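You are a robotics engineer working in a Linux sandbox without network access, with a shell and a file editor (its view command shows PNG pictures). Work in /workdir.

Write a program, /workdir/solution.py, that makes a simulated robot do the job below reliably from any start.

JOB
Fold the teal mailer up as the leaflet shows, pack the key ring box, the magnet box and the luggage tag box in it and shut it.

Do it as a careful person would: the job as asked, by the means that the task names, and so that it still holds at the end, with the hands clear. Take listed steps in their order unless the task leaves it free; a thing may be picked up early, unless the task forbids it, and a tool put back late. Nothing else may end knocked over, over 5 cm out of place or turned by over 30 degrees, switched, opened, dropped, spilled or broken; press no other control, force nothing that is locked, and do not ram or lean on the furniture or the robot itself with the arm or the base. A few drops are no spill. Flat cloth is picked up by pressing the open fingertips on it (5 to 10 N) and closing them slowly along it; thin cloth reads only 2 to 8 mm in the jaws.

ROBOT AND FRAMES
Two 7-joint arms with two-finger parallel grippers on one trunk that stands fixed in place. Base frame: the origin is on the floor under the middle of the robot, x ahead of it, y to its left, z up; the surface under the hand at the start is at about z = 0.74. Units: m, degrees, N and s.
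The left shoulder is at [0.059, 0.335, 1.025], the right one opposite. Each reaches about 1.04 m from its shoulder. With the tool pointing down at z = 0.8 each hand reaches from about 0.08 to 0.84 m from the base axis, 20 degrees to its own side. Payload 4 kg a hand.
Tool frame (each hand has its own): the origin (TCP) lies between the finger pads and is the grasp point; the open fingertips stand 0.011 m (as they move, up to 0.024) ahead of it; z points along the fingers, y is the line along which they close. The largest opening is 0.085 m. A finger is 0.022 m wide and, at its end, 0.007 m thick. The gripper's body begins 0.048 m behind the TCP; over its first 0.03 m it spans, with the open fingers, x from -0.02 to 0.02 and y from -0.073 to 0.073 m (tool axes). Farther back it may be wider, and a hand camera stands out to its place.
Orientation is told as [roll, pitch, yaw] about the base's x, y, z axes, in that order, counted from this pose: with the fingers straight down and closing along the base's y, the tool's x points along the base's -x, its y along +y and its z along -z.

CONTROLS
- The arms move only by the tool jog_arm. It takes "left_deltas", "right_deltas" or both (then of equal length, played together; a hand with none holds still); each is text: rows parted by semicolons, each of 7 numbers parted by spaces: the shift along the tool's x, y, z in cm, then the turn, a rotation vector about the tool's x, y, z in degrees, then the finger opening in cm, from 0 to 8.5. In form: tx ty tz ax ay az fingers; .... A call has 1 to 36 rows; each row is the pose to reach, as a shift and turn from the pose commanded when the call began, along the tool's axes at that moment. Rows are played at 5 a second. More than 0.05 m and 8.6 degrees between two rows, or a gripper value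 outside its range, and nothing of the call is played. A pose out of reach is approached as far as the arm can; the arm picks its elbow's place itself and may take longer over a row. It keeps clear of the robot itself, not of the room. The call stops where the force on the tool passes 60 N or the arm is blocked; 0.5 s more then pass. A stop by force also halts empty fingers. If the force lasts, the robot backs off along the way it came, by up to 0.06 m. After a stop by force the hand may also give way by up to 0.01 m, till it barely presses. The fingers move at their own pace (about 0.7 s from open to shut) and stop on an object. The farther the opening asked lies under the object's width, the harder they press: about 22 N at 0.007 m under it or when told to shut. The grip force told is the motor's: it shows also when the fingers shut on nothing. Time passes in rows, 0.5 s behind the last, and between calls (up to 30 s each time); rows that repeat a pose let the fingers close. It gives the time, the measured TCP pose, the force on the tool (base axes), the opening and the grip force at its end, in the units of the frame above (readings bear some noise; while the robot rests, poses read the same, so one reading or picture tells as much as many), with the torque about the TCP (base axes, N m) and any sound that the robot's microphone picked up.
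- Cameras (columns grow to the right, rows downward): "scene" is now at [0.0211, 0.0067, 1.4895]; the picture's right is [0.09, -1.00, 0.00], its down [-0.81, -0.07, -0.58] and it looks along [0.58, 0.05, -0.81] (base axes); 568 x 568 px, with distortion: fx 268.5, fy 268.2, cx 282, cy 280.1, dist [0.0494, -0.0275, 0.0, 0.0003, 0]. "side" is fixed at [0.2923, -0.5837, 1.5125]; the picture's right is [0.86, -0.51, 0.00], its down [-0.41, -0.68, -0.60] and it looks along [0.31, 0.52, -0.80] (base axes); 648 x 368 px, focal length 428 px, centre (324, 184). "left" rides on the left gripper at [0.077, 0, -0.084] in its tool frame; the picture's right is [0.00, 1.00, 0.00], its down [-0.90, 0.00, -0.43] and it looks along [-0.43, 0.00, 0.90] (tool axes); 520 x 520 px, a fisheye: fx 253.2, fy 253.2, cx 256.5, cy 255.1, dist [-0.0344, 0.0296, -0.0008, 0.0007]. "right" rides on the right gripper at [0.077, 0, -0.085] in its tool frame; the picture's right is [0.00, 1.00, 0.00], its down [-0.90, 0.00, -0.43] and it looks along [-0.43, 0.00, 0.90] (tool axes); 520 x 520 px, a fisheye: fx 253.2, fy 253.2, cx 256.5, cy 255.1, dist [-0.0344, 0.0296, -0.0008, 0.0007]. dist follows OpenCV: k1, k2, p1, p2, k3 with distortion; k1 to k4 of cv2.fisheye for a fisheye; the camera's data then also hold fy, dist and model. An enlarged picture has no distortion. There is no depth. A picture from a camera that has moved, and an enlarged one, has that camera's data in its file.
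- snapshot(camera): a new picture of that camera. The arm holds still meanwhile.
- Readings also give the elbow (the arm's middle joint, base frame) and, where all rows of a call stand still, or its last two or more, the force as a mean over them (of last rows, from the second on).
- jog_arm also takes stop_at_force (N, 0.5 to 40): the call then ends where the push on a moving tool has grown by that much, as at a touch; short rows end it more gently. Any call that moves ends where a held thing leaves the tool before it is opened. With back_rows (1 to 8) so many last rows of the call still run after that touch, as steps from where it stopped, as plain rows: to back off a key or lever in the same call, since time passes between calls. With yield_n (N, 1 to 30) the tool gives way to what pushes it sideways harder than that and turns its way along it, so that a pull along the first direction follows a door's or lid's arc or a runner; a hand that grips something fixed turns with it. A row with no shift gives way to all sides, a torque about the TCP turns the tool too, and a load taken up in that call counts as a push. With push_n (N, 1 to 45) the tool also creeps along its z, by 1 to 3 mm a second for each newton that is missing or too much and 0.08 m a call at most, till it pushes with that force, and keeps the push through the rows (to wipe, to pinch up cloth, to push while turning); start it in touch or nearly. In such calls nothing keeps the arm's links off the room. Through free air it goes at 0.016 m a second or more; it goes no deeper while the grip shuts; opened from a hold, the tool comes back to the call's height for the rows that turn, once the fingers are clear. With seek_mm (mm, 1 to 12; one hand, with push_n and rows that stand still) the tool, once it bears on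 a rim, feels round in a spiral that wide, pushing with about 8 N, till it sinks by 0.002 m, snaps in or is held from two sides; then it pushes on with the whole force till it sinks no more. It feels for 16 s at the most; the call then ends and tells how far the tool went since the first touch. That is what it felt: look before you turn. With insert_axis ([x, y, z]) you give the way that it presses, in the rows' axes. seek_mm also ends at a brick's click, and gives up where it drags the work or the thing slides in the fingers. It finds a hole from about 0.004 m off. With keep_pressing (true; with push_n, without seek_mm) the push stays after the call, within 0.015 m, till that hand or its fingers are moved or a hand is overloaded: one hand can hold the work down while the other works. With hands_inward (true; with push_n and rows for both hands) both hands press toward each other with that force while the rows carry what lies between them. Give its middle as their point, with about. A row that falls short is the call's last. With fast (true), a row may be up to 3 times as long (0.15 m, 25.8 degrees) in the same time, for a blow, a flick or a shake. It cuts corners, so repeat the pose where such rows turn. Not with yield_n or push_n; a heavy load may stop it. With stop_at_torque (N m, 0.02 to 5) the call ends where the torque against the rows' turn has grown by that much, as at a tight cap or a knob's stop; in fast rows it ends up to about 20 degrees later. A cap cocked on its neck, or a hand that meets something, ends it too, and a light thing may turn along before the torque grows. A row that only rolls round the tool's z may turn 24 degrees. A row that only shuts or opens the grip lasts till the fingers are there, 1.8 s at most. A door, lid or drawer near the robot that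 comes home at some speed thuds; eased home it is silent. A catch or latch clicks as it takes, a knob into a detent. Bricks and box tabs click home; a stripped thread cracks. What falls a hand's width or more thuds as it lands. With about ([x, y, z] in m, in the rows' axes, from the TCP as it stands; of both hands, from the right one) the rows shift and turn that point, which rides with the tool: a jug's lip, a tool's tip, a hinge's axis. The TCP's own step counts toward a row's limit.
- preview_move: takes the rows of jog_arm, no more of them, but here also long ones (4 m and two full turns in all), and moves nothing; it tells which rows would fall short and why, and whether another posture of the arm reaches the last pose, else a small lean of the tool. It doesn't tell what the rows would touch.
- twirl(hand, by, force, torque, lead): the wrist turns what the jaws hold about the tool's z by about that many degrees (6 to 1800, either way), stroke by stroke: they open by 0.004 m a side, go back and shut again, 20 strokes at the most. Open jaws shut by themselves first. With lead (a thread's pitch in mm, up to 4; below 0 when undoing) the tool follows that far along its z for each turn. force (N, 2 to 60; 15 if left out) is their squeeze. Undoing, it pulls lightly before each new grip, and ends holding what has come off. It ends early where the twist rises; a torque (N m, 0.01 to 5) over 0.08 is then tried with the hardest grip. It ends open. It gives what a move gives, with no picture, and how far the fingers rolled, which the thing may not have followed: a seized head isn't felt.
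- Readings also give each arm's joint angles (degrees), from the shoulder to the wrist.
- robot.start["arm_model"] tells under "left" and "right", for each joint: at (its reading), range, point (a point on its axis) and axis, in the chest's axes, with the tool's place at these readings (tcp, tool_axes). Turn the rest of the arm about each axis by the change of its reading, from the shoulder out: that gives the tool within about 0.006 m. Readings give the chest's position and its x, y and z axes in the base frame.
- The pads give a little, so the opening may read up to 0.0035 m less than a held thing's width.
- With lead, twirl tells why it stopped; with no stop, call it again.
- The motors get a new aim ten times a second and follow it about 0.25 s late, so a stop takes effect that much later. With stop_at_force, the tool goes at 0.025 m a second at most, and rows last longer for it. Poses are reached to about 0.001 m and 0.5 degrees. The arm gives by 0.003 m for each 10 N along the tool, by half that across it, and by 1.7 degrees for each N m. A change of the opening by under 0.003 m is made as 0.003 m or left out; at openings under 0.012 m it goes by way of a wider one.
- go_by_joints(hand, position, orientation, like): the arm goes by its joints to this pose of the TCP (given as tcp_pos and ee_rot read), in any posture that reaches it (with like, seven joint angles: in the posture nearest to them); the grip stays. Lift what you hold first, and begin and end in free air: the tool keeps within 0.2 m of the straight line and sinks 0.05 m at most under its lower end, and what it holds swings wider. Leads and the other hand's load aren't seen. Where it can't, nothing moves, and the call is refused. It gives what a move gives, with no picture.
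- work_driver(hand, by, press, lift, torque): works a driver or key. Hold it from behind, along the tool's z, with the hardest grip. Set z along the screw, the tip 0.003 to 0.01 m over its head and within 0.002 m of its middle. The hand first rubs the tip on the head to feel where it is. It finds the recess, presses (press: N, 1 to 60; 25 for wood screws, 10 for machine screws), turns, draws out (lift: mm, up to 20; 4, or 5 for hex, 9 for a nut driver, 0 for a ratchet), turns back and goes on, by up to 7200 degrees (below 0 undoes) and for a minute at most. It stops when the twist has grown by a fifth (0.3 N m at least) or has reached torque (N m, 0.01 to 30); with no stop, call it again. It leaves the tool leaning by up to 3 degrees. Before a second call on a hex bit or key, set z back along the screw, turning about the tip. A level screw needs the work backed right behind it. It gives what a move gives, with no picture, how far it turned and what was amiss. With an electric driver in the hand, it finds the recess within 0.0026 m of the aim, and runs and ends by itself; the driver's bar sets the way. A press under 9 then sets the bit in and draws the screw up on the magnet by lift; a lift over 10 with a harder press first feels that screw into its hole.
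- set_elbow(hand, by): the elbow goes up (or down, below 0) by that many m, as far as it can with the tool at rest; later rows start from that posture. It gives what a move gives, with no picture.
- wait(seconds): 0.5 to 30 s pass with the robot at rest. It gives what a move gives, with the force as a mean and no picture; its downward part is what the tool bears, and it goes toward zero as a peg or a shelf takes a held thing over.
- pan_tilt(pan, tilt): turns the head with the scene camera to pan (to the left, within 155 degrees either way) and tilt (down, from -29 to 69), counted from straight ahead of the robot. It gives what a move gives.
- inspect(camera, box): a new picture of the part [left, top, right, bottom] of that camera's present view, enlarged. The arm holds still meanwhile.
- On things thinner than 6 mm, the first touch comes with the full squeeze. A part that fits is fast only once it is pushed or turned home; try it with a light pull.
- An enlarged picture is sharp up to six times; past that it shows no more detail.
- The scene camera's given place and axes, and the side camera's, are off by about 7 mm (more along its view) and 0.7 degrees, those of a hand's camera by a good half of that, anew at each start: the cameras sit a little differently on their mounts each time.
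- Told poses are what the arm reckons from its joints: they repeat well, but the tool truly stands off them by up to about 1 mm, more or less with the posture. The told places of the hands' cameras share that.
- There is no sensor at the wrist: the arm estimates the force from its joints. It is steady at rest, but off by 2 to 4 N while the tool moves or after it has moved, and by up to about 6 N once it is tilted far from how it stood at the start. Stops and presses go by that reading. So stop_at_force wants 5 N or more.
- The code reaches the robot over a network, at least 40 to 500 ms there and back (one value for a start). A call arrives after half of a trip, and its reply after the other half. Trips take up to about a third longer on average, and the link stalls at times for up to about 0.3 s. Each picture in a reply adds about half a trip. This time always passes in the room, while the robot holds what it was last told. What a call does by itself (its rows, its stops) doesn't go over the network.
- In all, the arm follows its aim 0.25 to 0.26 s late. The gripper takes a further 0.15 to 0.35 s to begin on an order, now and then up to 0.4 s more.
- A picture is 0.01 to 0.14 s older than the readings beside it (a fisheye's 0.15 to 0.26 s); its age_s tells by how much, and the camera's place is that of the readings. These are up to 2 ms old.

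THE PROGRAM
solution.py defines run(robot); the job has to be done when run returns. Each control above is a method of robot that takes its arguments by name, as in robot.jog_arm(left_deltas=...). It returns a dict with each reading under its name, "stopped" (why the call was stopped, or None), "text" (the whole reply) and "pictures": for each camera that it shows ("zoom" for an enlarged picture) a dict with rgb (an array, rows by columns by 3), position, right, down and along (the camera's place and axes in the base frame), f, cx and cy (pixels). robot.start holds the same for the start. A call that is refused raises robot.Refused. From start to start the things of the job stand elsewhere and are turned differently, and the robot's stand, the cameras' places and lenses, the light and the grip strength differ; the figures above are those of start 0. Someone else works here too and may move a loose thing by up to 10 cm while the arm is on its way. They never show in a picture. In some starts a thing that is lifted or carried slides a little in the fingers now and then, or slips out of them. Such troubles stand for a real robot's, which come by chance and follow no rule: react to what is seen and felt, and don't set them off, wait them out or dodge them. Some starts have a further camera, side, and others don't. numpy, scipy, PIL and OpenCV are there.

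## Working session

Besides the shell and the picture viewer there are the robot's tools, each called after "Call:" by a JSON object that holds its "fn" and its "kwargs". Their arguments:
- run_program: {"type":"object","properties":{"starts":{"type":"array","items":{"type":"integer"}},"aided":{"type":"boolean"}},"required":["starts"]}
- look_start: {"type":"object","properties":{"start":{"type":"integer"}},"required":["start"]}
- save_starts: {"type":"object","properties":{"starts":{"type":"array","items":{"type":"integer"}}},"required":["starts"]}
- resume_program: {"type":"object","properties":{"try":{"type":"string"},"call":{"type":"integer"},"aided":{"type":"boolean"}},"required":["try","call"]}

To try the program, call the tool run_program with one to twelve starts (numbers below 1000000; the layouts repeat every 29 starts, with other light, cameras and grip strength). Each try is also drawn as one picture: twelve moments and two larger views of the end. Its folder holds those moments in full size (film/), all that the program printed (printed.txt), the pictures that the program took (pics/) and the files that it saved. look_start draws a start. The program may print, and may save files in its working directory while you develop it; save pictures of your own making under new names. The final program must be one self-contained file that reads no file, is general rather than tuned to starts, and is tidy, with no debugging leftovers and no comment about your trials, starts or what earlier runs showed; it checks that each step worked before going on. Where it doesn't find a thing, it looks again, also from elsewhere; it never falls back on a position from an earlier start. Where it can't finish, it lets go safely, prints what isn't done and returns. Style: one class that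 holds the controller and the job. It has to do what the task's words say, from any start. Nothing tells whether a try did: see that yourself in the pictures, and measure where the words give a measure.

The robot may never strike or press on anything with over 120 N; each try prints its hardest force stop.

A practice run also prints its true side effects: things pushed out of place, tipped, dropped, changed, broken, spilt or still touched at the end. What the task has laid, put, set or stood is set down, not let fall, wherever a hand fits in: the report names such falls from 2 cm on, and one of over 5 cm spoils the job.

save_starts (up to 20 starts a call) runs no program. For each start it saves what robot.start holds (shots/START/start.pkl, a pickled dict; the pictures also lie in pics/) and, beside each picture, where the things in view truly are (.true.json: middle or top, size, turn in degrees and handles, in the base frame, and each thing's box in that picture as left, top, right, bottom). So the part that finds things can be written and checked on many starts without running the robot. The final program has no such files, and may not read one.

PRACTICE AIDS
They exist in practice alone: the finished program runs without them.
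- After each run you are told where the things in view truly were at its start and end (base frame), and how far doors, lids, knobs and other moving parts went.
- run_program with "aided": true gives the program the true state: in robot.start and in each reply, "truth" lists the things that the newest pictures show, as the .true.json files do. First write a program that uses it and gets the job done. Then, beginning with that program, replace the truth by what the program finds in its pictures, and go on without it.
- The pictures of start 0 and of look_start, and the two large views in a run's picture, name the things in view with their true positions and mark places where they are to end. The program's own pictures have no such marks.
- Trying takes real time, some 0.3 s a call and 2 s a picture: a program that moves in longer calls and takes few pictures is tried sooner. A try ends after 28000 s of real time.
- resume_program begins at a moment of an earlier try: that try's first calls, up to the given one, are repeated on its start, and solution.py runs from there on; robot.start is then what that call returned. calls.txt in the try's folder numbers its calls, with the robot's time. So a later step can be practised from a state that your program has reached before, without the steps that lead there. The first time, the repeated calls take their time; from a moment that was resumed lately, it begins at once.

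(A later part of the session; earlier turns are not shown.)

```bash
cd /workdir; cat src/5_prepare.py src/3_boxes.py
```

```text
    # ------------------------------------------------------------------ looking and making room

    def look(self, scans=None):
        """Updates the mailer's place and its loose creases; scans gives the range of those that may be far off."""
        scans = dict(scans or {})
        self.loose += [crease for crease in scans if crease not in self.loose]
        if 'back wall' in self.loose:
            back = abs(self.folds['back wall'])
            scans = {'back wall': (back - 15 if back > 60 else -back - 9, back + 12), **scans}
        scans = {crease: np.arange(low, high + 1, 3.0) for crease, (low, high) in scans.items()}
        before, expected = self.place.copy(), dict(self.folds)
        for wider in (0, 30, 180):
            if wider:
                self.place, self.folds = before.copy(), dict(expected)
                self.search(self.snapshot('scene'), before[2] + np.arange(-wider, wider + 1, 5))
            view = self.close_up(np.vstack(self.outlines()))
            for reaches in ((12, 6), (4, 2.5)):
                self.fit([view], reaches=reaches)
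                for crease, angles in scans.items():
                    self.scan(view, crease, angles)
            self.fit([view], self.loose, reaches=(8, 4, 2.5))
            if self.agreement(view) > 0.6:
                self.place[2] = SQUARE + wrap(self.place[2] - SQUARE)
                return np.linalg.norm((self.place - before)[:2]) + 2 * abs(wrap(self.place[2] - before[2]))
        self.place, self.folds = before, expected
        raise self.Trouble('the mailer is not in sight')

    def survey(self):
        """Finds the blank, the table and the boxes, and learns how the cameras sit on their mounts."""
        self.go_home(*HANDS)
        self.call('pan_tilt', pan=0, tilt=55)
        self.overview = self.snapshot('scene')
        self.search(self.overview, np.arange(0, 360, 6))
        self.fit([self.overview], reaches=(4, 2))
        self.survey_table()
        self.look()
        views = [self.close_up(np.vstack(self.outlines()))]
        middle = self.point(0, 35, 0)
        for hand in HANDS:
            for camera, height in ((10, 150), (90, 300), (170, 150)):
                place = [np.clip(middle[0], 400, self.far - 220), np.clip(middle[1], -60, 60), TABLE + height]
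                self.move(hand, (np.array(place), self.upright(SIDE[hand] * camera), 85))
                self.call('wait', seconds=0.5)
                views.append(self.snapshot(hand))
            self.go_home(hand)
        if self.look() > 2:
            raise self.Trouble('the blank was moved meanwhile')
        self.fit(views, cameras=list(self.mounts), reaches=(16, 16, 8, 4, 2, 2))
        if min(self.agreement(view) for view in views) < 0.5:
            raise self.Trouble('the cameras do not agree')
        self.overview = self.snapshot('scene')
        self.survey_table()

    def find_box(self, name):
        """Looks for a box on the table with the head camera, then from above with the hands' cameras."""
        xs, ys = np.arange(self.edge - 50, self.far + 200, 3), np.arange(-800.0, 800, 3)
        found = self.spot_box(self.snapshot('scene'), name, xs, ys)
        for hand, y in (('left', 380), ('right', -380), ('left', 100), ('right', -100)):
            if found is None:
                self.move(hand, (np.array([self.edge + 200, y, TABLE + 330]), self.upright(90 * SIDE[hand]), 85))
                self.call('wait', seconds=0.5)
                found = self.spot_box(self.snapshot(hand), name, xs, ys)
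                self.go_home(hand)
        if found is None:
            raise self.Trouble(f'the {name} is not in sight')
        self.boxes[name] = found

    def grip_pose(self, box, height, camera, lean, opening):
        """The pose with the fingertips at a height on both sides of a box, leaning toward the hand's camera."""
        axes = turn(z=camera) @ turn(y=lean) @ self.upright(0)
        return np.array([*box[:2], TABLE + height]) - axes @ self.tips(opening), axes, opening

    def grip_for(self, box, leans):
        """A hand, a camera bearing and a lean with which a box can be reached, or None."""
        hand = 'left' if box[1] > STATION_Y else 'right'
        inward, shoulder = 90 * SIDE[hand], np.array([59, -335 * SIDE[hand], 1025])
        bearings = sorted((inward + wrap(box[2] + end - inward) for end in (90, 270)), key=lambda b: abs(b - inward))
        for lean in leans:
            for camera in bearings:
                place, axes, _ = self.grip_pose(box, 4, camera, lean, 50)
                if abs(camera - inward) < 115 and 265 < np.linalg.norm(place - 310 * axes[:, 2] - shoulder) < 680:
                    return hand, camera, lean
        return None

    def pick(self, name, leans):
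        """Takes a box by its long sides, after a last look from close by."""
        width = BOXES[name][0]
        for _ in range(4):
            box = self.boxes[name]
            grip = self.grip_for(box, leans)
            if grip is None:
                raise self.Trouble(f'the {name} is out of reach')
            hand, camera, lean = grip
            self.go_home(OTHER[hand])
            self.move(hand, self.grip_pose(box, 200, 90 * SIDE[hand], 0, 85), self.grip_pose(box, 70, camera, lean, 85))
            self.call('wait', seconds=0.5)
            around = np.arange(-170.0, 170, 2)
            seen = self.spot_box(self.snapshot(hand), name, box[0] + around, box[1] + around)
            if seen is None:
                raise self.Trouble(f'the {name} is gone')
            self.boxes[name] = seen
            if np.linalg.norm((seen - box)[:2]) < 12 and abs(wrap(seen[2] - box[2])) < 8:
                break
        else:
            raise self.Trouble(f'the {name} keeps moving')
        grip = Grip(name, hand, camera + wrap(seen[2] - box[2]), lean, 3 + 11 * abs(sin(lean)))
        self.move(hand, self.grip_pose(seen, 30, grip.camera, lean, width + 22))
        if self.move(hand, self.grip_pose(seen, grip.height, grip.camera, lean, width + 22), step=5, stop_at_force=12):
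            raise self.Trouble(f'a finger came down on the {name}')
        self.move(hand, *[self.grip_pose(seen, grip.height, grip.camera, lean, width + 6)] * 3)
        self.carrying = grip
        self.move(hand, *[self.carried(seen, 0, grip.camera)] * 5)
        self.check_grip()
        return grip

    def carried(self, xy, height, camera):
        """The pose that has the underside of the box in the jaws at this height over the table."""
        grip, width = self.carrying, BOXES[self.carrying.name][0]
        return *self.grip_pose(xy, grip.height + height, camera, grip.lean, width)[:2], width - 6

    def check_grip(self):
        name, hand = self.carrying[:2]
        if abs(self.measured(hand)[2] - BOXES[name][0] + 1) > 3.5:
            self.carrying = None
            raise self.Trouble(f'the {name} is not in the jaws')

    def set_down(self, xy, camera):
        """Sets the box in the jaws down on the table."""
        name, hand = self.carrying[:2]
        self.move(hand, self.carried(xy, 15, camera), step=25)
        self.check_grip()
        self.move(hand, self.carried(xy, 0, camera), step=4, stop_at_force=8)
        self.jaws(hand, BOXES[name][0] + 20)
        self.carrying = None
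        self.go_home(hand)

    def in_the_way(self, xy):
        """Whether a box here would lie in the blank's path or under the hands' work."""
        rim = self.rim(self.point(0, 0, 500))[0][:, :2]
        swept = np.vstack(np.linspace(rim, rim + self.turning_place() - self.point(0, 35, 0)[:2], 8))
        return abs(xy[1] - STATION_Y) < 355 or np.min(np.linalg.norm(swept - xy, axis=1)) < 65

    def parking_place(self, name):
        """The nearest bare place for a box that is out of the way and easy to reach."""
        box, others = self.boxes[name], [box for other, box in self.boxes.items() if other != name]
        side = np.sign(box[1] - STATION_Y)
        spots = [np.array([x, STATION_Y + side * y, 0]) for x in np.arange(self.edge + 70, self.far - 70, 15)
                 for y in range(365, 520, 15)]
        for spot in sorted(spots, key=lambda spot: np.linalg.norm((spot - box)[:2])):
            if (spot[1] < self.left_edge - 110 and self.grip_for(spot, PACKING_LEANS) and not self.in_the_way(spot[:2])
                    and all(np.linalg.norm((spot - other)[:2]) > 115 for other in others)):
                return spot
        raise self.Trouble(f'there is no room for the {name}')

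    def park(self, name):
        """Sets a box aside if it is in the way or cannot be packed from where it lies."""
        self.find_box(name)
        if not self.in_the_way(self.boxes[name][:2]) and self.grip_for(self.boxes[name], PACKING_LEANS):
            return
        self.parking_place(name)
        grip = self.pick(name, (0, -10, 10, -20, 20, -30, 30))
        spot, inward = self.parking_place(name), 90 * SIDE[grip.hand]
        self.move(grip.hand, self.carried(self.boxes[name], 25, grip.camera), self.carried(spot, 25, inward), step=25)
        self.set_down(spot, inward)
        self.boxes[name] = spot

    def turning_place(self):
        return np.array([min(self.far - 255, 550), STATION_Y])

    def hold(self, hand, pose_at, force, top=3, hover=110):
        """Presses down on the right spot of the mailer; pose_at gives the hand's pose for a height of the fingertips."""
        for _ in range(6):
            if self.pressing[hand]:
                self.look()
                if (np.linalg.norm((self.measured(hand)[0] - pose_at(top)[0])[:2]) < 6
                        and self.reading[hand + '_wrist_force'][2] > force / 2):
                    return
                self.rise(hand, 40)
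            else:
                self.move(hand, pose_at(hover))
                if self.look() > 8:
                    continue
            self.move(hand, pose_at(top + 9))
            self.touch(hand, pose_at(top - 8))
            self.press(hand, force)
        raise self.Trouble(f'the {hand} hand does not get hold of the mailer')

    def shift_blank(self, goal):
        """Drags the blank under one pressing hand until its middle lies at the goal."""
        hand = 'left' if self.point(0, 35, 0)[1] > STATION_Y else 'right'
        self.hold(hand, lambda z: self.tips_at((0, 35, z), self.upright(90 * SIDE[hand] - self.place[2]), 60), 15)
        for _ in range(4):
            shift = np.r_[goal - self.point(0, 35, 0)[:2], 0]
            if np.linalg.norm(shift) < 4 or np.linalg.norm(self.tips_now(hand)[:2] - [0, 35]) > 45:
                break
            place, axes, opening = self.aim[hand]
            self.press(hand, 15, [(place + shift, axes, opening)], step=8)
            self.place = self.place + 0.85 * shift
            self.look()
        self.go_home(hand)

    def turn_blank(self, swing):
        """Turns the blank about its middle between the pressing fingertips of both hands."""
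        for hand in HANDS:
            def pose_at(z):
                bearing = -swing / 2 - self.place[2]
                return self.tips_at(turn(z=bearing) @ [0, -115 * SIDE[hand], z] + [0, 35, 0], self.upright(bearing))
            self.hold(hand, pose_at, 15)
        middle = (self.aim['left'][0] + self.aim['right'][0]) / 2
        turns = [turn(z=angle) for angle in np.linspace(0, swing, int(abs(swing) / 3) + 3)[1:]]
        rows = {hand: [(middle + by @ (place - middle), by @ axes, 0) for by in turns]
                for hand, (place, axes, _) in self.aim.items()}
        self.call('jog_arm', push_n=15, **{hand + '_deltas': self.deltas(hand, rows[hand]) for hand in HANDS})
        self.place = np.array([*(middle - turn(z=0.8 * swing) @ (middle - self.point(0, 0, 0)))[:2], self.place[2] + 0.8 * swing])
        for hand in HANDS:
            self.aim[hand] = (*self.measured(hand)[:2], 0)
            self.pressing[hand] = True
        for hand in HANDS:
            self.rise(hand, 60)
        for hand in HANDS:
            place, axes, _ = self.aim[hand]
            self.move(hand, (place + [0, -150 * SIDE[hand], 150], axes, 0))
            self.go_home(hand)

    def slide_blank(self):
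        """Turns the blank to face the robot and slides it to where the hands reach all round it."""
        x = self.edge + 140 if self.edge + 140 <= 440 else min(self.edge + 95, 440)
        for _ in range(12):
            self.look()
            swing = SQUARE - self.place[2]
            goal = self.turning_place() if abs(swing) > 3 else np.array([x + 35, STATION_Y])
            if np.linalg.norm(self.point(0, 35, 0)[:2] - goal) > (20 if abs(swing) > 3 else 6):
                self.shift_blank(goal)
            elif abs(swing) > 3:
                self.turn_blank(np.clip(1.2 * swing, -92, 92))
            else:
                return
        raise self.Trouble('the blank does not follow the hands')

    # ------------------------------------------------------------------ the table and the boxes

    def survey_table(self):
        """Finds the table's front and left edges and the leaflet, whose print is teal too."""
        view = self.overview
        xs, ys = np.arange(170.0, 1300, 2), np.arange(-600.0, 800, 2)
        rgb = self.from_above(view, 'rgb', xs, ys)
        blue = np.clip(rgb[:120, np.abs(ys) < 400, 2], 0, 0.75)
        self.edge = xs[3 + np.argmax(np.nanmedian(blue[6:] - blue[:-6], axis=1))]
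        self.far = self.edge + 450
        grey = rgb[(xs > self.edge + 60) & (xs < self.edge + 300)].mean(2)
        dip = np.nan_to_num(grey[:, :-14] - grey[:, 14:])
        self.left_edge = ys[14 + np.argmax(np.median(dip, axis=0) * (ys[14:] > 450))]
        printed = (self.from_above(view, 'is_teal', xs, ys) > 0.5) & (xs[:, None] > self.far)
        printed &= ~(self.from_above(dict(view, card=np.float32(self.drawn(view))), 'card', xs, ys) > 0)
        count, patches, sizes, _ = cv2.connectedComponentsWithStats(
            cv2.morphologyEx(np.uint8(printed), cv2.MORPH_OPEN, np.ones((7, 7), np.uint8)))
        self.prints = []
        for patch in range(1, count):
            grown = cv2.dilate(np.uint8(patches == patch), np.ones((7, 7), np.uint8))
            hull = cv2.convexHull(cv2.findNonZero(grown))[:, 0]
            self.prints.append(np.c_[xs[hull[:, 1]], ys[hull[:, 0]], np.full(len(hull), TABLE)])

    @staticmethod
    def label(name, across, along):
        """The colours of a box's top at these places on it."""
        (width, length), (card, bands, spots) = BOXES[name], LABELS[name]
        colours = np.broadcast_to(np.float32(card), (*across.shape, 3))
        inset = np.minimum(0.4 * width - abs(across), along + 0.14 * length)
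        layers = [(np.minimum(inset, top - along), colour) for top, colour in bands]
        layers += [(radius - np.hypot(across - x, along - y), (118, 114, 110)) for x, y, radius in spots]
        for reach, line in ((0.4, 0.245), (0.24, 0.385)):
            layers.append((np.minimum(reach * width - abs(across), 1.8 - abs(along + line * length)),
                           0.65 * np.float32(card)))
        for depth, colour in layers:
            share = np.clip(0.5 + depth / 3, 0, 1)[..., None]
            colours = colours * (1 - share) + share * colour
        return np.float32(colours / 100)

    def search_box(self, view, name, xs, ys, height=BOX_HEIGHT):
        """The places (x, y, yaw) on a level grid that look most like the box's top, best first."""
        rgb = np.nan_to_num(self.from_above(view, 'rgb', xs, ys, height))
        cell, (width, length) = xs[1] - xs[0], BOXES[name]
        half = int(50 / cell)
        dx, dy = np.mgrid[-half:half + 1, -half:half + 1] * cell
        grey, square = rgb.mean(2), (rgb ** 2).mean(2)
        best, best_yaw = np.zeros((2, len(xs), len(ys)))
        for yaw in range(0, 360, 10):
            across, along = dx * cos(yaw) + dy * sin(yaw), dy * cos(yaw) - dx * sin(yaw)
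            inside = np.float32((abs(across) < width / 2 - 1) & (abs(along) < length / 2 - 1))
            pattern = self.label(name, across, along)
            pattern = (pattern - pattern[inside > 0].mean()) * inside[..., None]
            mean, power = (cv2.filter2D(image, -1, inside / inside.sum()) for image in (grey, square))
            spread = np.sqrt(3 * inside.sum() * (np.maximum(power - mean ** 2, 0) + 0.002))
            match = sum(cv2.filter2D(rgb[..., k], -1, pattern[..., k]) for k in range(3))
            match /= spread * np.linalg.norm(pattern)
            best_yaw[match > best] = yaw
            best = np.maximum(best, match)
        rows, columns = np.nonzero((best == cv2.dilate(best, np.ones((half, half)))) & (best > 0.4))
        return [np.array([xs[rows[k]], ys[columns[k]], best_yaw[rows[k], columns[k]]])
                for k in np.argsort(-best[rows, columns])[:3]]

    def fit_box(self, view, name, middle, axes, leeway):
        """Refines the middle and the axes of a box's top; the third result tells how well it matches."""
        width, length = BOXES[name]
        across, along = np.meshgrid(np.arange(2.5 - width / 2, width / 2 - 2, 1.5),
                                    np.arange(2.5 - length / 2, length / 2 - 2, 1.5))
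        spots, label = np.dstack([across, along, 0 * across]), self.label(name, across, along)
        ramps = spots + UP
        shading = np.linalg.pinv((ramps * label.mean(2, keepdims=True)).reshape(-1, 3))
        pattern = (label - label.mean()) / label.std()
        pixel = np.linalg.norm(middle - view['position']) / view['f']

        def moved(change):
            return middle + axes @ change[:3], axes @ turn(*change[3:])

        def seen(change):
            place, turned = moved(change)
            colours = np.nan_to_num(self.sample(image, self.project(view, place + spots @ turned.T)))
            colours /= np.maximum(ramps @ (shading @ colours.mean(2).ravel()), 0.1)[..., None]
            return (colours - colours.mean()) / (colours.std() + 1e-6)

        def misses(steps):
            return np.r_[(seen(steps * leeway) - pattern).ravel(), steps]

        def slopes(steps):
            return np.transpose([(misses(steps + d) - misses(steps - d)) / 0.2 for d in 0.1 * np.eye(6)])

        steps, leeway = np.zeros(6), np.array(leeway, float)
        for blur in (3.0, 1.0):
            image = cv2.GaussianBlur(view['rgb'], (0, 0), blur / pixel)
            steps = least_squares(misses, steps, slopes, loss='soft_l1', f_scale=0.5, max_nfev=15).x
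        return *moved(steps * leeway), float(np.mean(seen(steps * leeway) * pattern))

    def spot_box(self, view, name, xs, ys, heights=(BOX_HEIGHT,), tilt=0):
        """The box's place (x, y, yaw) within a level grid, or None where the view does not show it."""
        fits = [self.fit_box(view, name, np.array([x, y, TABLE + height]), turn(z=yaw), (4, 4, 0, 0, tilt, 5))
                for height in heights for x, y, yaw in self.search_box(view, name, xs, ys, height)]
        middle, axes, match = max(fits, key=lambda fit: fit[2], default=(None, None, 0))
        if match < LEAST_MATCH[name]:
            return None
        return np.array([*middle[:2], np.degrees(np.arctan2(-axes[0, 1], axes[1, 1]))])
```

```bash
cd /workdir; cat src/2_see.py; cat dev/aid.py; cat mk.py
```

```text
    # ------------------------------------------------------------------ pictures

    def prepare(self, picture, camera):
        """A picture with its camera's data and the channels that the eyes work on.

        'rgb' is balanced so that the table is white. 'evidence' is 1 on faces of the card, -1 off them
        and 0 where an arm or the leaflet's teal print leaves it open.
        """
        rgb = cv2.GaussianBlur(np.float32(picture['rgb']), (0, 0), 0.7)
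        view = dict(picture, camera=camera, rgb=rgb, position=1000 * np.array(picture['position']),
                    axes=np.array([picture['right'], picture['down'], picture['along']]))
        if camera not in self.whites:
            patch = self.from_above(view, 'rgb', np.arange(370, 620, 10), np.arange(-450, 450, 10)).reshape(-1, 3)
            self.whites[camera] = np.median(patch[patch[:, 0] >= np.nanmedian(patch[:, 0])], axis=0)
        rgb /= self.whites[camera]
        teal = (rgb[..., 1] + rgb[..., 2]) / 2 - rgb[..., 0]
        is_teal = rgb[..., 1:].min(2) > 1.35 * rgb[..., 0] + 0.01
        arms, prints = np.zeros((2, *teal.shape), np.uint8)
        if camera == 'scene':
            balls = self.arm_balls()
            depths = np.maximum((balls[:, :3] - view['position']) @ view['axes'][2], 50)
            for pixel, radius in zip(self.project(view, balls[:, :3]), 1.1 * view['f'] * balls[:, 3] / depths):
                cv2.circle(arms, [int(v) for v in pixel], int(radius), 1, -1)
            for outline in self.prints:
                cv2.fillPoly(prints, [np.int32(self.project(view, outline))], 1)
        unbroken = teal / np.maximum(cv2.morphologyEx(teal, cv2.MORPH_CLOSE, np.ones((7, 7), np.uint8)), 0.01)
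        evidence = np.where(is_teal, np.clip((unbroken - 0.65) / 0.2, -1, 1), -1)
        evidence[np.where(evidence > 0, prints, arms) > 0] = 0
        return dict(view, teal=teal, is_teal=np.float32(is_teal), evidence=np.float32(evidence), arms=np.float32(arms))

    def arm_balls(self):
        """Balls (middle and radius) that cover both forearms and hands."""
        balls = []
        for hand in HANDS:
            place, axes, opening = self.measured(hand)
            tool = [(0, 0, z, 46) for z in range(-90, -320, -20)] + [(80, 0, -103, 28), (-42, 0, -104, 28)]
            for sign in (-1, 1):
                tool += [(55, 25 * sign, -157, 32), (0, 42 * sign, -70, 32), (0, sign * (opening / 2 + 14), -35, 27),
                         (0, sign * (opening / 2 + 5), -8, 18), (0, sign * (opening / 2 + 3), 12, 15)]
            balls += [(*(place + axes @ ball[:3]), ball[3]) for ball in tool]
            elbow = 1000 * np.array(self.reading[hand + '_elbow'])
            balls += [(*middle, 55) for middle in np.linspace(place - 310 * axes[:, 2], elbow, 14)]
        return np.array(balls)

    def eye(self, view):
        return view['position'] + self.mounts[view['camera']][:3] @ view['axes']

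    def project(self, view, points):
        local = (points - self.eye(view)) @ view['axes'].T @ turn(*self.mounts[view['camera']][3:])
        across, depth, k = local[..., :2], local[..., 2:], view.get('dist')
        radius = np.linalg.norm(across, axis=-1, keepdims=True) + 1e-9
        if k is not None and view['model'] == 'fisheye':
            angle = np.arctan2(radius, depth)
            reach = angle * np.polyval([*k[::-1], 1], angle ** 2)
        else:
            reach = np.minimum(radius / np.maximum(depth, 1), 2.0)
            if k is not None:
                reach = reach * np.polyval([k[4], k[1], k[0], 1], reach ** 2)
        return across / radius * reach * [view['f'], view.get('fy', view['f'])] + [view['cx'], view['cy']]

    @staticmethod
    def sample(image, pixels):
        """The image's values at an array of pixels; NaN outside the picture."""
        grid = pixels.reshape(-1, pixels.shape[-2], 2).astype(np.float32)
        values = cv2.remap(image, grid, None, cv2.INTER_LINEAR, borderValue=(np.nan,) * 3)
        return values.reshape(pixels.shape[:-1] + image.shape[2:])

    def from_above(self, view, channel, xs, ys, height=0):
        """A channel laid out on a level plane; the rows follow xs and the columns ys."""
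        grid = np.stack(np.broadcast_arrays(xs[:, None], ys[None], TABLE + height), -1)
        return self.sample(view[channel], self.project(view, grid))

    def snapshot(self, camera):
        return self.prepare(self.robot.snapshot(camera=camera)['pictures'][camera], camera)

    def close_up(self, points, margin=25):
        """An enlarged picture of the head camera that holds these points."""
        pixels = self.project(self.overview, points)
        rows, columns = self.overview['teal'].shape
        half = min(np.ptp(pixels, axis=0).max() / 2 + margin, rows / 2 - 1)
        middle = np.clip((pixels.min(0) + pixels.max(0)) / 2, half, [columns - 1 - half, rows - 1 - half])
        box = [int(v) for v in (*(middle - half), *(middle + half))]
        return self.prepare(self.robot.inspect(camera='scene', box=box)['pictures']['zoom'], 'scene')

    # ------------------------------------------------------------------ the mailer's model

    def build_model(self):
        """The panels, a map of the flat blank and points along every panel's rim."""
        self.panels = dict(MIDDLE_PANELS)
        for side, sign in SIDE.items():
            for name, (parent, pivot, axis, outline) in RIGHT_PANELS.items():
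                self.panels[f'{side} {name}'] = (
                    f'{side} {parent}' if parent in RIGHT_PANELS else parent, (sign * pivot[0], 0), (0, sign * axis[1]),
                    [(sign * x, y) for x, y in outline][::sign])
        self.folds = dict.fromkeys(self.panels, 0.0)
        self.chart = np.zeros((600, 600), np.uint8)
        rim = []
        for index, (_, _, _, outline) in enumerate(self.panels.values()):
            corners = np.array(outline, float)
            cv2.fillPoly(self.chart, [np.int32(16 * (corners + 300))], index + 1, shift=4)
            for a, b in zip(corners, np.roll(corners, -1, 0)):
                count, along = int(np.linalg.norm(b - a) / 5), unit(b - a)
                rim += [(index, *(a + (b - a) * (k + 0.5) / count), along[1], -along[0]) for k in range(count)]
        rim = np.array(rim)
        self.rim_panel = rim[:, 0].astype(int)
        self.rim_points = np.c_[rim[:, 1:3], np.full(len(rim), 1.5)]
        self.rim_outward = np.c_[rim[:, 3:], np.zeros(len(rim))]
        self.rim_is_cut = self.charted(self.rim_points + 1.5 * self.rim_outward) == 0

    def charted(self, points):
        cells = np.clip(np.round(points[..., :2]) + 300, 0, 599).astype(int)
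        return self.chart[cells[..., 1], cells[..., 0]]

    @property
    def axes(self):
        return turn(z=self.place[2])

    def point(self, x, y, z):
        """A point of the mailer's frame in the base frame."""
        return np.array([*self.place[:2], TABLE]) + self.axes @ [x, y, z]

    def local(self, points):
        return (points - self.point(0, 0, 0)) @ self.axes

    def frames(self):
        """Each panel's rotation and shift from the flat blank to the base frame.

        A back crease below zero stands for the blank that has rocked onto its back wall and lifts its floor.
        """
        frames, back = {None: (self.axes, self.point(0, 0, 0))}, self.folds['back wall']
        folds = {**self.folds, 'floor': max(-back, 0), 'back wall': abs(back)}
        for name, (parent, pivot, axis, _) in self.panels.items():
            fold, pivot = turn(*np.multiply(axis, folds[name])), np.array([*pivot, 1.5])
            rotation, shift = frames[parent]
            frames[name] = rotation @ fold, shift + rotation @ (pivot - fold @ pivot)
        return [np.array([frames[name][part] for name in self.panels]) for part in (0, 1)]

    def rim(self, eye):
        """The rim points on the faces turned to the eye, with their outward and facing directions."""
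        rotations, shifts = (part[self.rim_panel] for part in self.frames())
        points = np.einsum('nij,nj->ni', rotations, self.rim_points) + shifts
        facing = rotations[:, :, 2] * np.sign(np.sum(rotations[:, :, 2] * (eye - points), 1, keepdims=True))
        return points + 1.5 * facing, np.einsum('nij,nj->ni', rotations, self.rim_outward), facing

    def card_ahead(self, eye, points):
        """How far before each point (behind it, if negative) the line of sight first meets card."""
        rays, first = unit(points - eye), np.full(len(points), 1e6)
        for index, (rotation, shift) in enumerate(zip(*self.frames())):
            start, way = (eye - shift) @ rotation, rays @ rotation
            length = (1.5 - start[2]) / (way[:, 2] + 1e-9)
            hit = (self.charted(start + length[:, None] * way) == index + 1) & (length > 0)
            first[hit] = np.minimum(first, length)[hit]
        return np.linalg.norm(points - eye, axis=1) - first

    def contour(self, view):
        """Where teal should end in this view: rim indices, pixels and outward directions."""
        eye = self.eye(view)
        points, outward, facing = self.rim(eye)
        sight = unit(eye - points)
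        slant = np.sum(sight * facing, 1, keepdims=True)
        along = np.cross(outward, facing)
        away = np.cross(sight, along)
        away = unit(away * np.sign(np.sum(away * outward, 1, keepdims=True)))
        shown = (self.card_ahead(eye, points - 3 * outward) < 0) & (self.card_ahead(eye, points + 2 * away) < 4)
        clear = self.card_ahead(eye, points + 4 * away) < -1e4
        cut_shows = self.rim_is_cut & (np.sum(sight * outward, 1) > 0.35)
        chosen = np.flatnonzero(shown & (clear | cut_shows) & (slant[:, 0] > 0.08))
        pixels = self.project(view, points[chosen])
        tangents = unit(self.project(view, (points + along)[chosen]) - pixels)
        normals = tangents[:, ::-1] * [1, -1]
        normals *= np.sign(np.sum(normals * (self.project(view, (points + away)[chosen]) - pixels), 1, keepdims=True))
        return chosen, pixels, normals

    def find_edges(self, image, pixels, normals, reach):
        """The offset along each normal at which the image falls most steeply, and that fall."""
        offsets = np.arange(-reach - 1, reach + 1.1, 0.5)
        line = pixels[:, None] + offsets[:, None] * normals[:, None]
        beside = normals[:, None, ::-1] * [1, -1]
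        profile = sum(self.sample(image, line + k * beside) for k in (-1.5, 0, 1.5)) / 3
        fall = np.nan_to_num(profile[:, :-4] - profile[:, 4:])
        offsets = offsets[2:-2]
        best = np.argmax(fall * np.exp(-0.5 * (offsets / reach) ** 2), 1)
        rows, inner = np.arange(len(best)), np.clip(best, 1, len(offsets) - 2)
        before, peak, after = (fall[rows, inner + k] for k in (-1, 0, 1))
        shift = np.clip((after - before) / np.maximum(4 * peak - 2 * before - 2 * after, 1e-6), -1, 1)
        return offsets[inner] + shift / 2, peak

    def fit(self, views, creases=(), cameras=(), reaches=(10, 5, 2.5)):
        """Moves the model (and the cameras' mounts) until its contour lies on the pictures' edges."""
        def assign(values):
            self.place = values[:3].copy()
            self.folds.update(zip(creases, values[3:]))
            self.mounts.update(zip(cameras, values[3 + len(creases):].reshape(-1, 6).copy()))

        def misses(values):
            assign(values)
            gaps = [np.sum((self.project(view, self.rim(self.eye(view))[0][chosen]) - pixels) * normals, 1)
                    for view, chosen, pixels, normals in matches]
            gaps = np.concatenate(gaps)
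            return np.r_[np.sign(gaps) * np.sqrt(np.log1p((4 * gaps / reach) ** 2)), (values - expected) / leeway]

        values = np.r_[self.place, [self.folds[c] for c in creases], [v for c in cameras for v in self.mounts[c]]]
        expected = np.r_[values[:3 + len(creases)], np.zeros(6 * len(cameras))]
        leeway = np.r_[10, 10, 5, [10] * len(creases), [4, 4, 4, 0.4, 0.4, 0.4] * len(cameras)]
        for reach in reaches:
            matches = []
            for view in views:
                chosen, pixels, normals = self.contour(view)
                offsets, fall = self.find_edges(view['teal'], pixels, normals, reach)
                pixels = pixels + offsets[:, None] * normals
                good = (fall > 0.03) & (self.sample(view['is_teal'], pixels - 2.5 * normals) > 0.5)
                matches.append((view, chosen[good], pixels[good], normals[good]))
            values = least_squares(misses, values, x_scale=leeway, max_nfev=8).x
            assign(values)

    def outlines(self):
        return [np.c_[outline, np.full(len(outline), 1.5)] @ rotation.T + shift
                for (_, _, _, outline), rotation, shift in zip(self.panels.values(), *self.frames())]

    def drawn(self, view):
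        """The pixels that the card's faces should fill; its cut edges are left out."""
        mask, eye = np.zeros(view['teal'].shape, np.uint8), self.eye(view)
        for corners in self.outlines():
            cv2.fillPoly(mask, [np.int32(16 * self.project(view, corners))], 1, shift=4)
        points, outward, facing = self.rim(eye)
        cut = self.rim_is_cut & (np.sum(unit(eye - points) * outward, 1) > 0.35)
        cut &= self.card_ahead(eye, points - 1.5 * facing) < 3
        along = 3 * np.cross(outward, facing)
        strips = np.stack([points - along, points + along, points + along - 2 * facing, points - along - 2 * facing], 1)
        for strip in np.int32(16 * self.project(view, strips[cut] - 0.5 * facing[cut, None])):
            cv2.fillConvexPoly(mask, strip, 0, shift=4)
        return mask > 0

    def agreement(self, view):
        """The share of the model's contour, where no arm hides it, that lies on an edge of the teal."""
        _, pixels, normals = self.contour(view)
        fall = self.find_edges(view['teal'], pixels, normals, 2)[1]
        on_edge = (fall > 0.03) & (self.sample(view['is_teal'], pixels - 3.5 * normals) > 0.5)
        return on_edge.sum() / max(np.sum(on_edge | (self.sample(view['arms'], pixels) < 0.5)), 40)

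    def scan(self, view, crease, angles):
        """Sets a crease to the angle that the view bears out best."""
        scores = []
        for angle in angles:
            self.folds[crease] = angle
            scores.append(view['evidence'][self.drawn(view)].sum())
        self.folds[crease] = float(angles[np.argmax(scores)])

    def search(self, view, yaws, cell=4):
        """Sets the model to the place on the table where its shape covers the teal best."""
        xs, ys = np.arange(-100.0, 1150, cell), np.arange(-900.0, 900, cell)
        evidence = np.nan_to_num(self.from_above(view, 'evidence', xs, ys))
        eye, best, size = self.eye(view), (-np.inf, self.place), 800 // cell + 1
        for yaw in yaws:
            self.place = np.r_[self.place[:2], yaw]
            shape = np.zeros((size, size), np.float32)
            for corners in self.outlines():
                shadow = eye + (corners - eye) * (TABLE - eye[2]) / (corners[:, 2:] - eye[2])
                cv2.fillPoly(shape, [np.int32(np.round((shadow[:, 1::-1] - self.place[1::-1]) / cell) + size // 2)], 1)
            scores = cv2.filter2D(evidence, -1, shape)
            row, column = np.unravel_index(np.argmax(scores), scores.shape)
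            if scores[row, column] > best[0]:
                best = scores[row, column], np.array([xs[row], ys[column], yaw])
        self.place = best[1]


import pickle as _pk, time as _time, traceback as _tb, base64 as _b64
np.set_printoptions(suppress=True, linewidth=250, precision=1)
KEEP = ('mounts', 'whites', 'prints', 'place', 'boxes', 'packed', 'loose', 'handled', 'carrying', 'clicked', 'pressing', 'folds', 'aim', 'edge', 'far', 'left_edge', 'grip', 'rolled', 'stiff')
_print = print
def short(n): return ''.join(w[0] for w in n.split())
class Counter:
    def __init__(s, robot, job): s.r = robot; s.job = job; s.start = robot.start; s.Refused = robot.Refused
    def __getattr__(s, k):
        def f(**a):
            j = s.job; j.n += 1; r = getattr(s.r, k)(**a)
            if r.get('truth'):
                for t in r['truth']: j.T[t['name'].replace('teal mailer ', '').replace('tuck ', '').replace('lid wing', 'wing')] = dict(t, n=j.n)
            if r.get('pictures'): j.pic = (r['pictures'], a.get('camera'))
            if k == 'set_elbow': j.log('   %d elbow %s -> %s %s' % (j.n, np.array(j.reading['left_elbow']) * 1000, np.array(r['left_elbow']) * 1000, r['stopped'] or ''), j.local(j.pose_of(r, 'left')) - j.local(j.pose_of(j.reading, 'left')))
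            if 'left_elbow' in r and k in ('jog_arm', 'go_by_joints'):
                j.elbow = max(j.elbow, r['left_elbow'][1])
                for h in HANDS:
                    if h + '_deltas' in a or a.get('hand') == h:
                        j.log('   %d %s %s tip %s F %s w %.1f q %s %s %s' % (j.n, k[:3], h, j.local(j.pose_of(r, h)), np.array(r[h + '_wrist_force']), r[h + '_opening'] * 1000, np.round(r[h + '_joint angles']).astype(int), (r['stopped'] or '')[:70], r.get('heard') or ''))
                if 'out of reach' in r['text']: j.log('!! REACH', [l for l in r['text'].split('\n') if 'out of reach' in l][0][:220])
                if r.get('heard') and 'click' not in r['heard']: j.log('!! HEARD', r['heard'])
            return r
        return f
class Dev(MailerJob):
    def __init__(s, robot):
        s.T = {}; s.n = 0; s.elbow = 0; s.k = 0; s.f = open('log.txt', 'w'); s.views = []
        super().__init__(Counter(robot, s))
        def shout(text):
            s.log('!! TROUBLE', s.n, text) if text.startswith('While') else s.log(text)
        globals()['print'] = shout
    def pose_of(s, r, h):
        R = Rotation.from_euler('xyz', r[h + '_ee_rot'], degrees=True).as_matrix() @ FINGERS_DOWN
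        return 1000 * np.array(r[h + '_tcp_pos']) + R @ s.tips(min(85, 1000 * r[h + '_opening']))
    def log(s, *a): _print(*a, file=s.f, flush=True)
    def check_fold(s, crease, least):
        if s.what.startswith('shut'): s.log(' note shut', crease, s.folds[crease])
        super().check_fold(crease, least)
    def fit_box(s, view, name, middle, axes, leeway):
        r = super().fit_box(view, name, middle, axes, leeway); s.last_match = max(getattr(s, 'last_match', 0), r[2])
        if leeway[2]: s.log(' note in hand', short(name), (r[0] - middle) @ s.axes, '%.2f' % r[2])
        return r
    def find_inside(s, hand, name):
        r = super().find_inside(hand, name); s.log(' found inside', short(name), r, 'true', s.inside()[short(name)] if s.T else '')
        return r
    def state(s): 
        d = {k: getattr(s, k) for k in KEEP if hasattr(s, k)}
        d['carrying'] = None
        if s.overview: d['overview'] = {k: v for k, v in s.overview.items() if np.size(v) < 20}
        return d
    def prepare(s, picture, camera):
        v = super().prepare(picture, camera); s.k += 1
        _pk.dump(dict(pic=dict(picture, rgb=cv2.imencode('.png', picture['rgb'])[1]), camera=camera, state=s.state(), T=s.T, step=getattr(s, 'what', ''), scans=getattr(s, 'scans', None),
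                      reading={k: v for k, v in s.reading.items() if k.startswith(HANDS)}), open('view_%04d.pkl' % s.n, 'wb'))
        return v
    chunk = 0
    def play(s, hand, rows, **o):
        if not s.chunk or o: return super().play(hand, rows, **o)
        for k in range(0, len(rows), s.chunk):
            super().play(hand, rows[k:k + s.chunk]); s.tell(hand)
    def tell(s, hand):
        s.log(' @', s.n, hand[0], s.tips_now(hand).round(), 'F', np.array(s.reading['left_wrist_force']).round(), np.array(s.reading['right_wrist_force']).round(), s.true_place().round(), ' '.join('%s=%.0f' % (short(k), t['now']) for k, t in sorted(s.T.items()) if 'now' in t and abs(t['now']) > 1.4 and t['n'] == s.n))
    def true_place(s):
        m = s.T['teal mailer']; yaw = m['yaw']; c = np.array(m['centre'][:2]) * 1000
        if all(k in s.T and s.T[k]['n'] == m['n'] for k in ('left outer wall', 'right outer wall')):
            d = np.array(s.T['right outer wall']['pivot']) - s.T['left outer wall']['pivot']; yaw = yaw + wrap(np.degrees(np.arctan2(d[1], d[0])) - yaw) / 2
        return np.r_[c, SQUARE + wrap(yaw - SQUARE)]
    def true_folds(s): return {k: t['now'] for k, t in s.T.items() if 'now' in t}
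    def angles(s): return ' '.join('%s=%.0f' % (short(k), v) for k, v in sorted(s.true_folds().items()) if abs(v) > 1.4)
    def agreement(s, view): s.q = super().agreement(view); return s.q
    def look(s, scans=None):
        s.scans = scans or {}; before = s.place.copy(); fail = None; n0 = s.n
        try: moved = super().look(scans)
        except s.Trouble as e: fail = e
        s.scans = None
        if 'teal mailer' not in s.T:
            if fail: raise fail
            return moved
        tp, tf = s.true_place(), s.true_folds(); e = s.place - tp; e[2] = wrap(e[2])
        errs = {c: (round(s.folds[c]), round(tf[c])) for c in s.loose if c in tf and s.T[c]['n'] == s.n}
        if 'back wall' in errs and s.T['teal mailer']['tilt'] > 8: tf['back wall'] *= -1; errs['back wall'] = (errs['back wall'][0], round(tf['back wall'])); tp[:2] -= 51.5 * (1 - cos(tf['back wall'])) * s.axes[:2, 1]; e = s.place - tp
        errs = {c: v for c, v in errs.items() if c in (scans or {}) or abs(v[0] - v[1]) > 4}
        calibrated = s.mounts['scene'].any()
        bad = fail or (calibrated and (np.linalg.norm(e[:2]) > 3.5 or abs(e[2]) > 1.5)) or any(abs(a - b) > 6 for c, (a, b) in errs.items() if c in (scans or {}))
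        s.log('!! VISION' if bad else ' look', s.n, 'x%d' % (s.n - n0), tp, 'err', e, 'q %.2f' % s.q, {short(c): v for c, v in errs.items()}, 'tilt', s.T['teal mailer']['tilt'], '|', s.angles())
        if bad and TRUST:
            s.place = tp; s.folds.update({c: tf[c] for c in errs})
            return np.linalg.norm((tp - before)[:2]) + 2 * abs(wrap(tp[2] - before[2]))
        if fail: raise fail
        return moved
    def spot_box(s, view, name, *a, **k):
        s.last_match = 0; b = super().spot_box(view, name, *a, **k)
        if name in s.T:
            t = s.T[name]; tp = np.r_[np.array(t['centre'][:2]) * 1000, t['yaw']]
            s.log(' box' if b is not None and np.linalg.norm((b - tp)[:2]) < 5 else '!! BOX', s.n, short(name), view['camera'], tp, 'z', t['centre'][2], 'tilt', t['tilt'], 'err', None if b is None else wrap(b - tp), 'm %.2f' % getattr(s, 'last_match', 0))
        return b
    def inside(s):
        tp = s.true_place()
        return {short(n): np.r_[(turn(z=-tp[2]) @ (np.array(s.T[n]['centre']) * 1000 - [*tp[:2], TABLE])), wrap(s.T[n]['yaw'] - tp[2], 180), s.T[n]['tilt']].round().astype(int).tolist() for n in BOXES if n in s.T}
    def run(s):
        steps = list(s.steps()); first = 0
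        if STATE:
            st = _pk.loads(_b64.b64decode(STATE)); first, s.n = st.pop('index'), st.pop('n'); s.__dict__.update(st)
            s.packed = list(s.packed)
            s.overview['teal'] = np.zeros((568, 568))
        t0 = _time.time()
        for index, step in list(enumerate(steps))[first:]:
            s.what = step[0]
            if STOP and s.what.startswith(STOP): break
            _pk.dump(dict(s.state(), index=index, n=s.n), open('state_%02d.pkl' % index, 'wb')); s.log('== %d %s (call %d)' % (index, s.what, s.n)); s.elbow = 0
            try:
                if not s.insist(*step): s.log('!! GAVE UP', s.what); _print('gave up', index); s.insist('let go', s.let_go); break
            except Exception: s.log('!! CRASH', _tb.format_exc()); _print(_tb.format_exc().strip().split('\n')[-1][:200]); break
            if index == 0: s.log(' table', s.edge, s.far, s.left_edge, s.mounts)
            if 1000 * s.elbow > s.left_edge - 95: s.log('!! ELBOW', s.elbow, 'wall', s.left_edge)
            if 'box' in s.what and s.packed and s.T: s.log(' inside', s.inside())
        if s.T: s.log('END', s.angles(), s.inside(), 'sim %.0f s' % s.reading['t'], 'real %.0f' % (_time.time() - t0), 'calls', s.n)
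def run(robot):
    Dev(robot).run()
import sys,glob,base64,pickle
src=''.join(open(f).read() for f in sorted(glob.glob('/workdir/src/[0-9]_*.py')))
a=dict(x.split('=') for x in sys.argv[1:] if '=' in x)
if 'final' not in sys.argv:
    st=None
    if 'run' in a:
        raw=open(sorted(glob.glob('/workdir/runs/%s*'%a['run']))[0]+'/state_%02d.pkl'%int(a['step']),'rb').read(); st=base64.b64encode(raw).decode(); print('resume call',pickle.loads(raw)['n'])
    src+='\nTRUST=%s\nSTOP=%r\nSTATE=%r\n'%(a.get('trust','1'),a.get('stop'),st)+open('/workdir/dev/aid.py').read()
    if 'extra' in a: src+=open(a['extra']).read()
compile(src,'solution.py','exec'); open('/workdir/solution.py','w').write(src)
```

```bash
cd /workdir; ls dev; cat dev/k7.py; cat dev/k6.py; cat dev/rv.py; cat dev/ed.py; cat dev/x1.py dev/x2.py; ls runs | tail -30
```

```text
aid.py
c1.py
c10.py
c11.py
c12.py
c2.py
c3.py
c4.py
c5.py
c6.py
c7.py
c8.py
c9.py
cam.py
e1.py
e10.py
e11.py
e12.py
e13.py
e14.py
e15.py
e16.py
e17.py
e2.py
e3.py
e4.py
e5.py
e6.py
e7.py
e8.py
e9.py
ear.py
ed.py
elb.py
geo.py
k1.py
k2.py
k3.py
k4.py
k5.py
k6.py
k7.py
label_k.npy
label_l.npy
label_m.npy
lib.py
o1.py
off.py
q1.py
rv.py
steps.py
sw.py
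sw2.py
sw3.py
t1.py
t2.py
t3.py
t4.py
t5.py
t6.py
wing.py
x1.py
x2.py
from rv import *
import inspect, textwrap
code=open('/workdir/src/3_boxes.py').read(); i=code.index("    def fit_box("); k=code.index("    def spot_box(")
base=textwrap.dedent(code[i:k])
late=base.replace("def seen(change):","def seen(change, even=False):").replace("        colours /= np.max","        if even: colours /= np.max").replace("np.mean(seen(steps * leeway) * pattern)","np.mean(seen(steps * leeway, True) * pattern)")
V={}
for nm,c in (('shade',base),('late',late)):
    g=dict(globals()); exec(c,g); V[nm]=g['fit_box']
H=[];I=[]
for f in sorted(glob.glob('/workdir/runs/05[24]_*/view_*.pkl')):
    if int(f[-8:-4])<330: continue
    d=pickle.load(open(f,'rb'))
    if not d['step'].startswith('pack') or d['camera']=='scene': continue
    name=d['step'][9:]; hand=d['camera']; op=d['reading'][hand+'_opening']; T=d['T']; t=T[name]; C=np.array(t['centre'])*1000+[0,0,8]
    j,v,d=loadv(f); h=j.tips_now(hand)
    if op<0.06:
        place,axes,_=j.measured(hand); lean=np.degrees(np.arccos(-axes[2,2])); grasp=place+axes@j.tips(BOXES[name][0])+(16-3-11*sin(lean))*UP
        yaw=j.place[2]+180*round(wrap(t['yaw']-j.place[2])/180); true=(C-grasp)@j.axes; row=[true[1]]
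        for nm in V:
            for lee in ((1,5,3,4,.5,1),(1,5,0,4,0,0),(1,5,0,0,0,0)):
                m,a,q=V[nm](j,v,name,grasp,turn(z=yaw),lee); row+=[((m-grasp)@j.axes)[1]-true[1],q]
        H.append([list(BOXES).index(name),t['tilt'],true[2]]+row)
    elif abs(h[0])<20 and 140<h[2]<160:
        tp=tplace(T); c=turn(z=-tp[2])@(C-[*tp[:2],TABLE])
        if abs(c[0])>60 or '052_start13/view_052' in f: continue
        j.fit([v],reaches=(10,5,2)); yaw=t['yaw']; row=[list(BOXES).index(name)]
        for nm in V:
            for tilt in (0,10):
                r=[V[nm](j,v,name,j.point(c[0],c[1]+(c[2]-z)*0.45,z),turn(z=yaw),(4,4,0,0,tilt,5)) for z in (c[2],c[2]-16)]
                row+=[j.local(r[0][0])[1]-c[1],r[0][2],r[0][2]-r[1][2]]
        I.append(row)
np.set_printoptions(precision=2); H=np.array(H); I=np.array(I)
for b in range(3):
    h=H[H[:,0]==b]; print('hand',b,len(h),'tilt',h[:,1].max(),'z',h[:,2].min(),h[:,2].max(),'true y',h[:,3].mean().round(1),h[:,3].std().round(1),'| max err',np.abs(h[:,4::2]).max(0),'mean',h[:,4::2].mean(0),'min q',h[:,5::2].min(0))
for b in range(3):
    h=I[I[:,0]==b]; print('inside',b,len(h),'max err',np.abs(h[:,1::3]).max(0),'min q',h[:,2::3].min(0),'min lead',h[:,3::3].min(0),'mean lead',h[:,3::3].mean(0))
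from rv import *
import time
for run,n in (('052_start9',425),('052_start12',446),('052_start13',492),('052_start12',420)):
    f=near(run,n); j,v,d=loadv(f); name=d['step'][9:]
    j.move=lambda *a,**k:None; j.call=j.move; j.go_home=j.move; j.snapshot=lambda c:v
    T=d['T']; tp=tplace(T); c=turn(z=-tp[2])@(np.array(T[name]['centre'])*1000-[*tp[:2],TABLE])
    t=time.time(); print(run,n,name,j.find_inside(d['camera'],name),c,'%.1f s'%(time.time()-t))
"""replay saved views"""
from off import *
def loadv(f):
    d=pickle.load(open(f,'rb')); j=MailerJob(Fake(8)); st=dict(d['state']); ov=st.pop('overview',None); j.__dict__.update(st)
    j.reading=dict(j.reading,**d['reading']); pic=dict(d['pic'],rgb=cv2.imdecode(d['pic']['rgb'],-1)); 
    for k in j.panels: j.folds.setdefault(k,0.)
    return j,j.prepare(pic,d['camera']),d
def tplace(T):
    m=T['teal mailer']; yaw=m['yaw']; c=np.array(m['centre'][:2])*1000
    if 'left outer wall' in T and 'right outer wall' in T:
        e=np.array(T['right outer wall']['pivot'])-T['left outer wall']['pivot']; yaw=yaw+wrap(np.degrees(np.arctan2(e[1],e[0]))-yaw)/2
    return np.r_[c,SQUARE+wrap(yaw-SQUARE)]
def tfolds(T): return {k:t['now'] for k,t in T.items() if 'now' in t}
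def near(run,n):
    fs=sorted(glob.glob('/workdir/runs/%s/view_*.pkl'%run)); return min(fs,key=lambda f:abs(int(f[-8:-4])-n))
if __name__=='__main__':
    ims=[];L=[]
    for a in sys.argv[2:]:
        f=near(sys.argv[1],int(a)); j,v,d=loadv(f)
        j.place=tplace(d['T']); ims.append(draw(j,v)); L.append('%s q%.2f'%(f[-8:-4],j.agreement(v)))
    sheet(ims,min(3,len(ims)),560,L)
def sub(f,a,b,c=1):
    s=open(f).read(); assert a in s,(f,a); open(f,'w').write(s.replace(a,b,c))
def between(f,a,b,new):
    s=open(f).read(); i=s.index(a); k=s.index(b,i); open(f,'w').write(s[:i]+new+s[k:])
H,S,B,M,P,F,N=['/workdir/src/%s.py'%n for n in('1_head','2_see','3_boxes','4_move','5_prepare','6_fold','7_finish')]
A='/workdir/dev/aid.py'
def steps(s):
    L=list(MailerJob.steps(s))
    def ch(f,*a):
        s.chunk=6; f(*a); s.chunk=0
    L[20]=('roll r',ch,s.roll_side,'right');L[21]=('roll l',ch,s.roll_side,'left'); return L[:22]
Dev.steps=steps
def press(s,h,*a,**k):
    MailerJob.press(s,h,*a,**k); s.tell(h)
Dev.press=press
Dev.insist=lambda s,w,f,*a: (f(*a),True)[1]

def run(robot):
    s = Dev(robot); s.left_edge = 900
    for hand in HANDS: s.go_home(hand)
    s.place = np.array([480., -50, -90])
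    def err(h, p): m = s.measured(h); return np.r_[m[0] - p[0], rotation_vector(m[1] @ p[1].T)].round(1)
    for mode in ('measured', 'target', 'measured', 'target'):
        for hand in HANDS:
            s.move(hand, s.pose(hand, (200, 0, 250), 200))
            home = s.home_pose(hand); s.swing(hand, home, HOME_JOINTS); e0 = err(hand, home)
            if mode == 'target': s.aim[hand] = home
            p = s.pose(hand, (130, 0, 130), 180, (35, 0), 60); s.move(hand, p); e1 = err(hand, p)
            p = s.pose(hand, (20, 0, 110), 270, (10, -6), 60); s.move(hand, p); e2 = err(hand, p)
            s.resync(hand)
            p = s.pose(hand, (20, 0, 80), 270, (10, -6), 60); s.move(hand, p); e3 = err(hand, p)
            print(mode[0], hand[0], e0, e1, e2, e3)
            s.go_home(hand)
050_start1
051_start0
051_start1
051_start10
051_start3
051_start4
051_start5
051_start7
051_start9
052_start11
052_start12
052_start13
052_start14
052_start15
052_start4
052_start5
052_start7
052_start8
052_start9
053_start8
054_start0
054_start1
054_start13
054_start16
054_start17
054_start18
054_start19
054_start2
054_start8
054_start9
```

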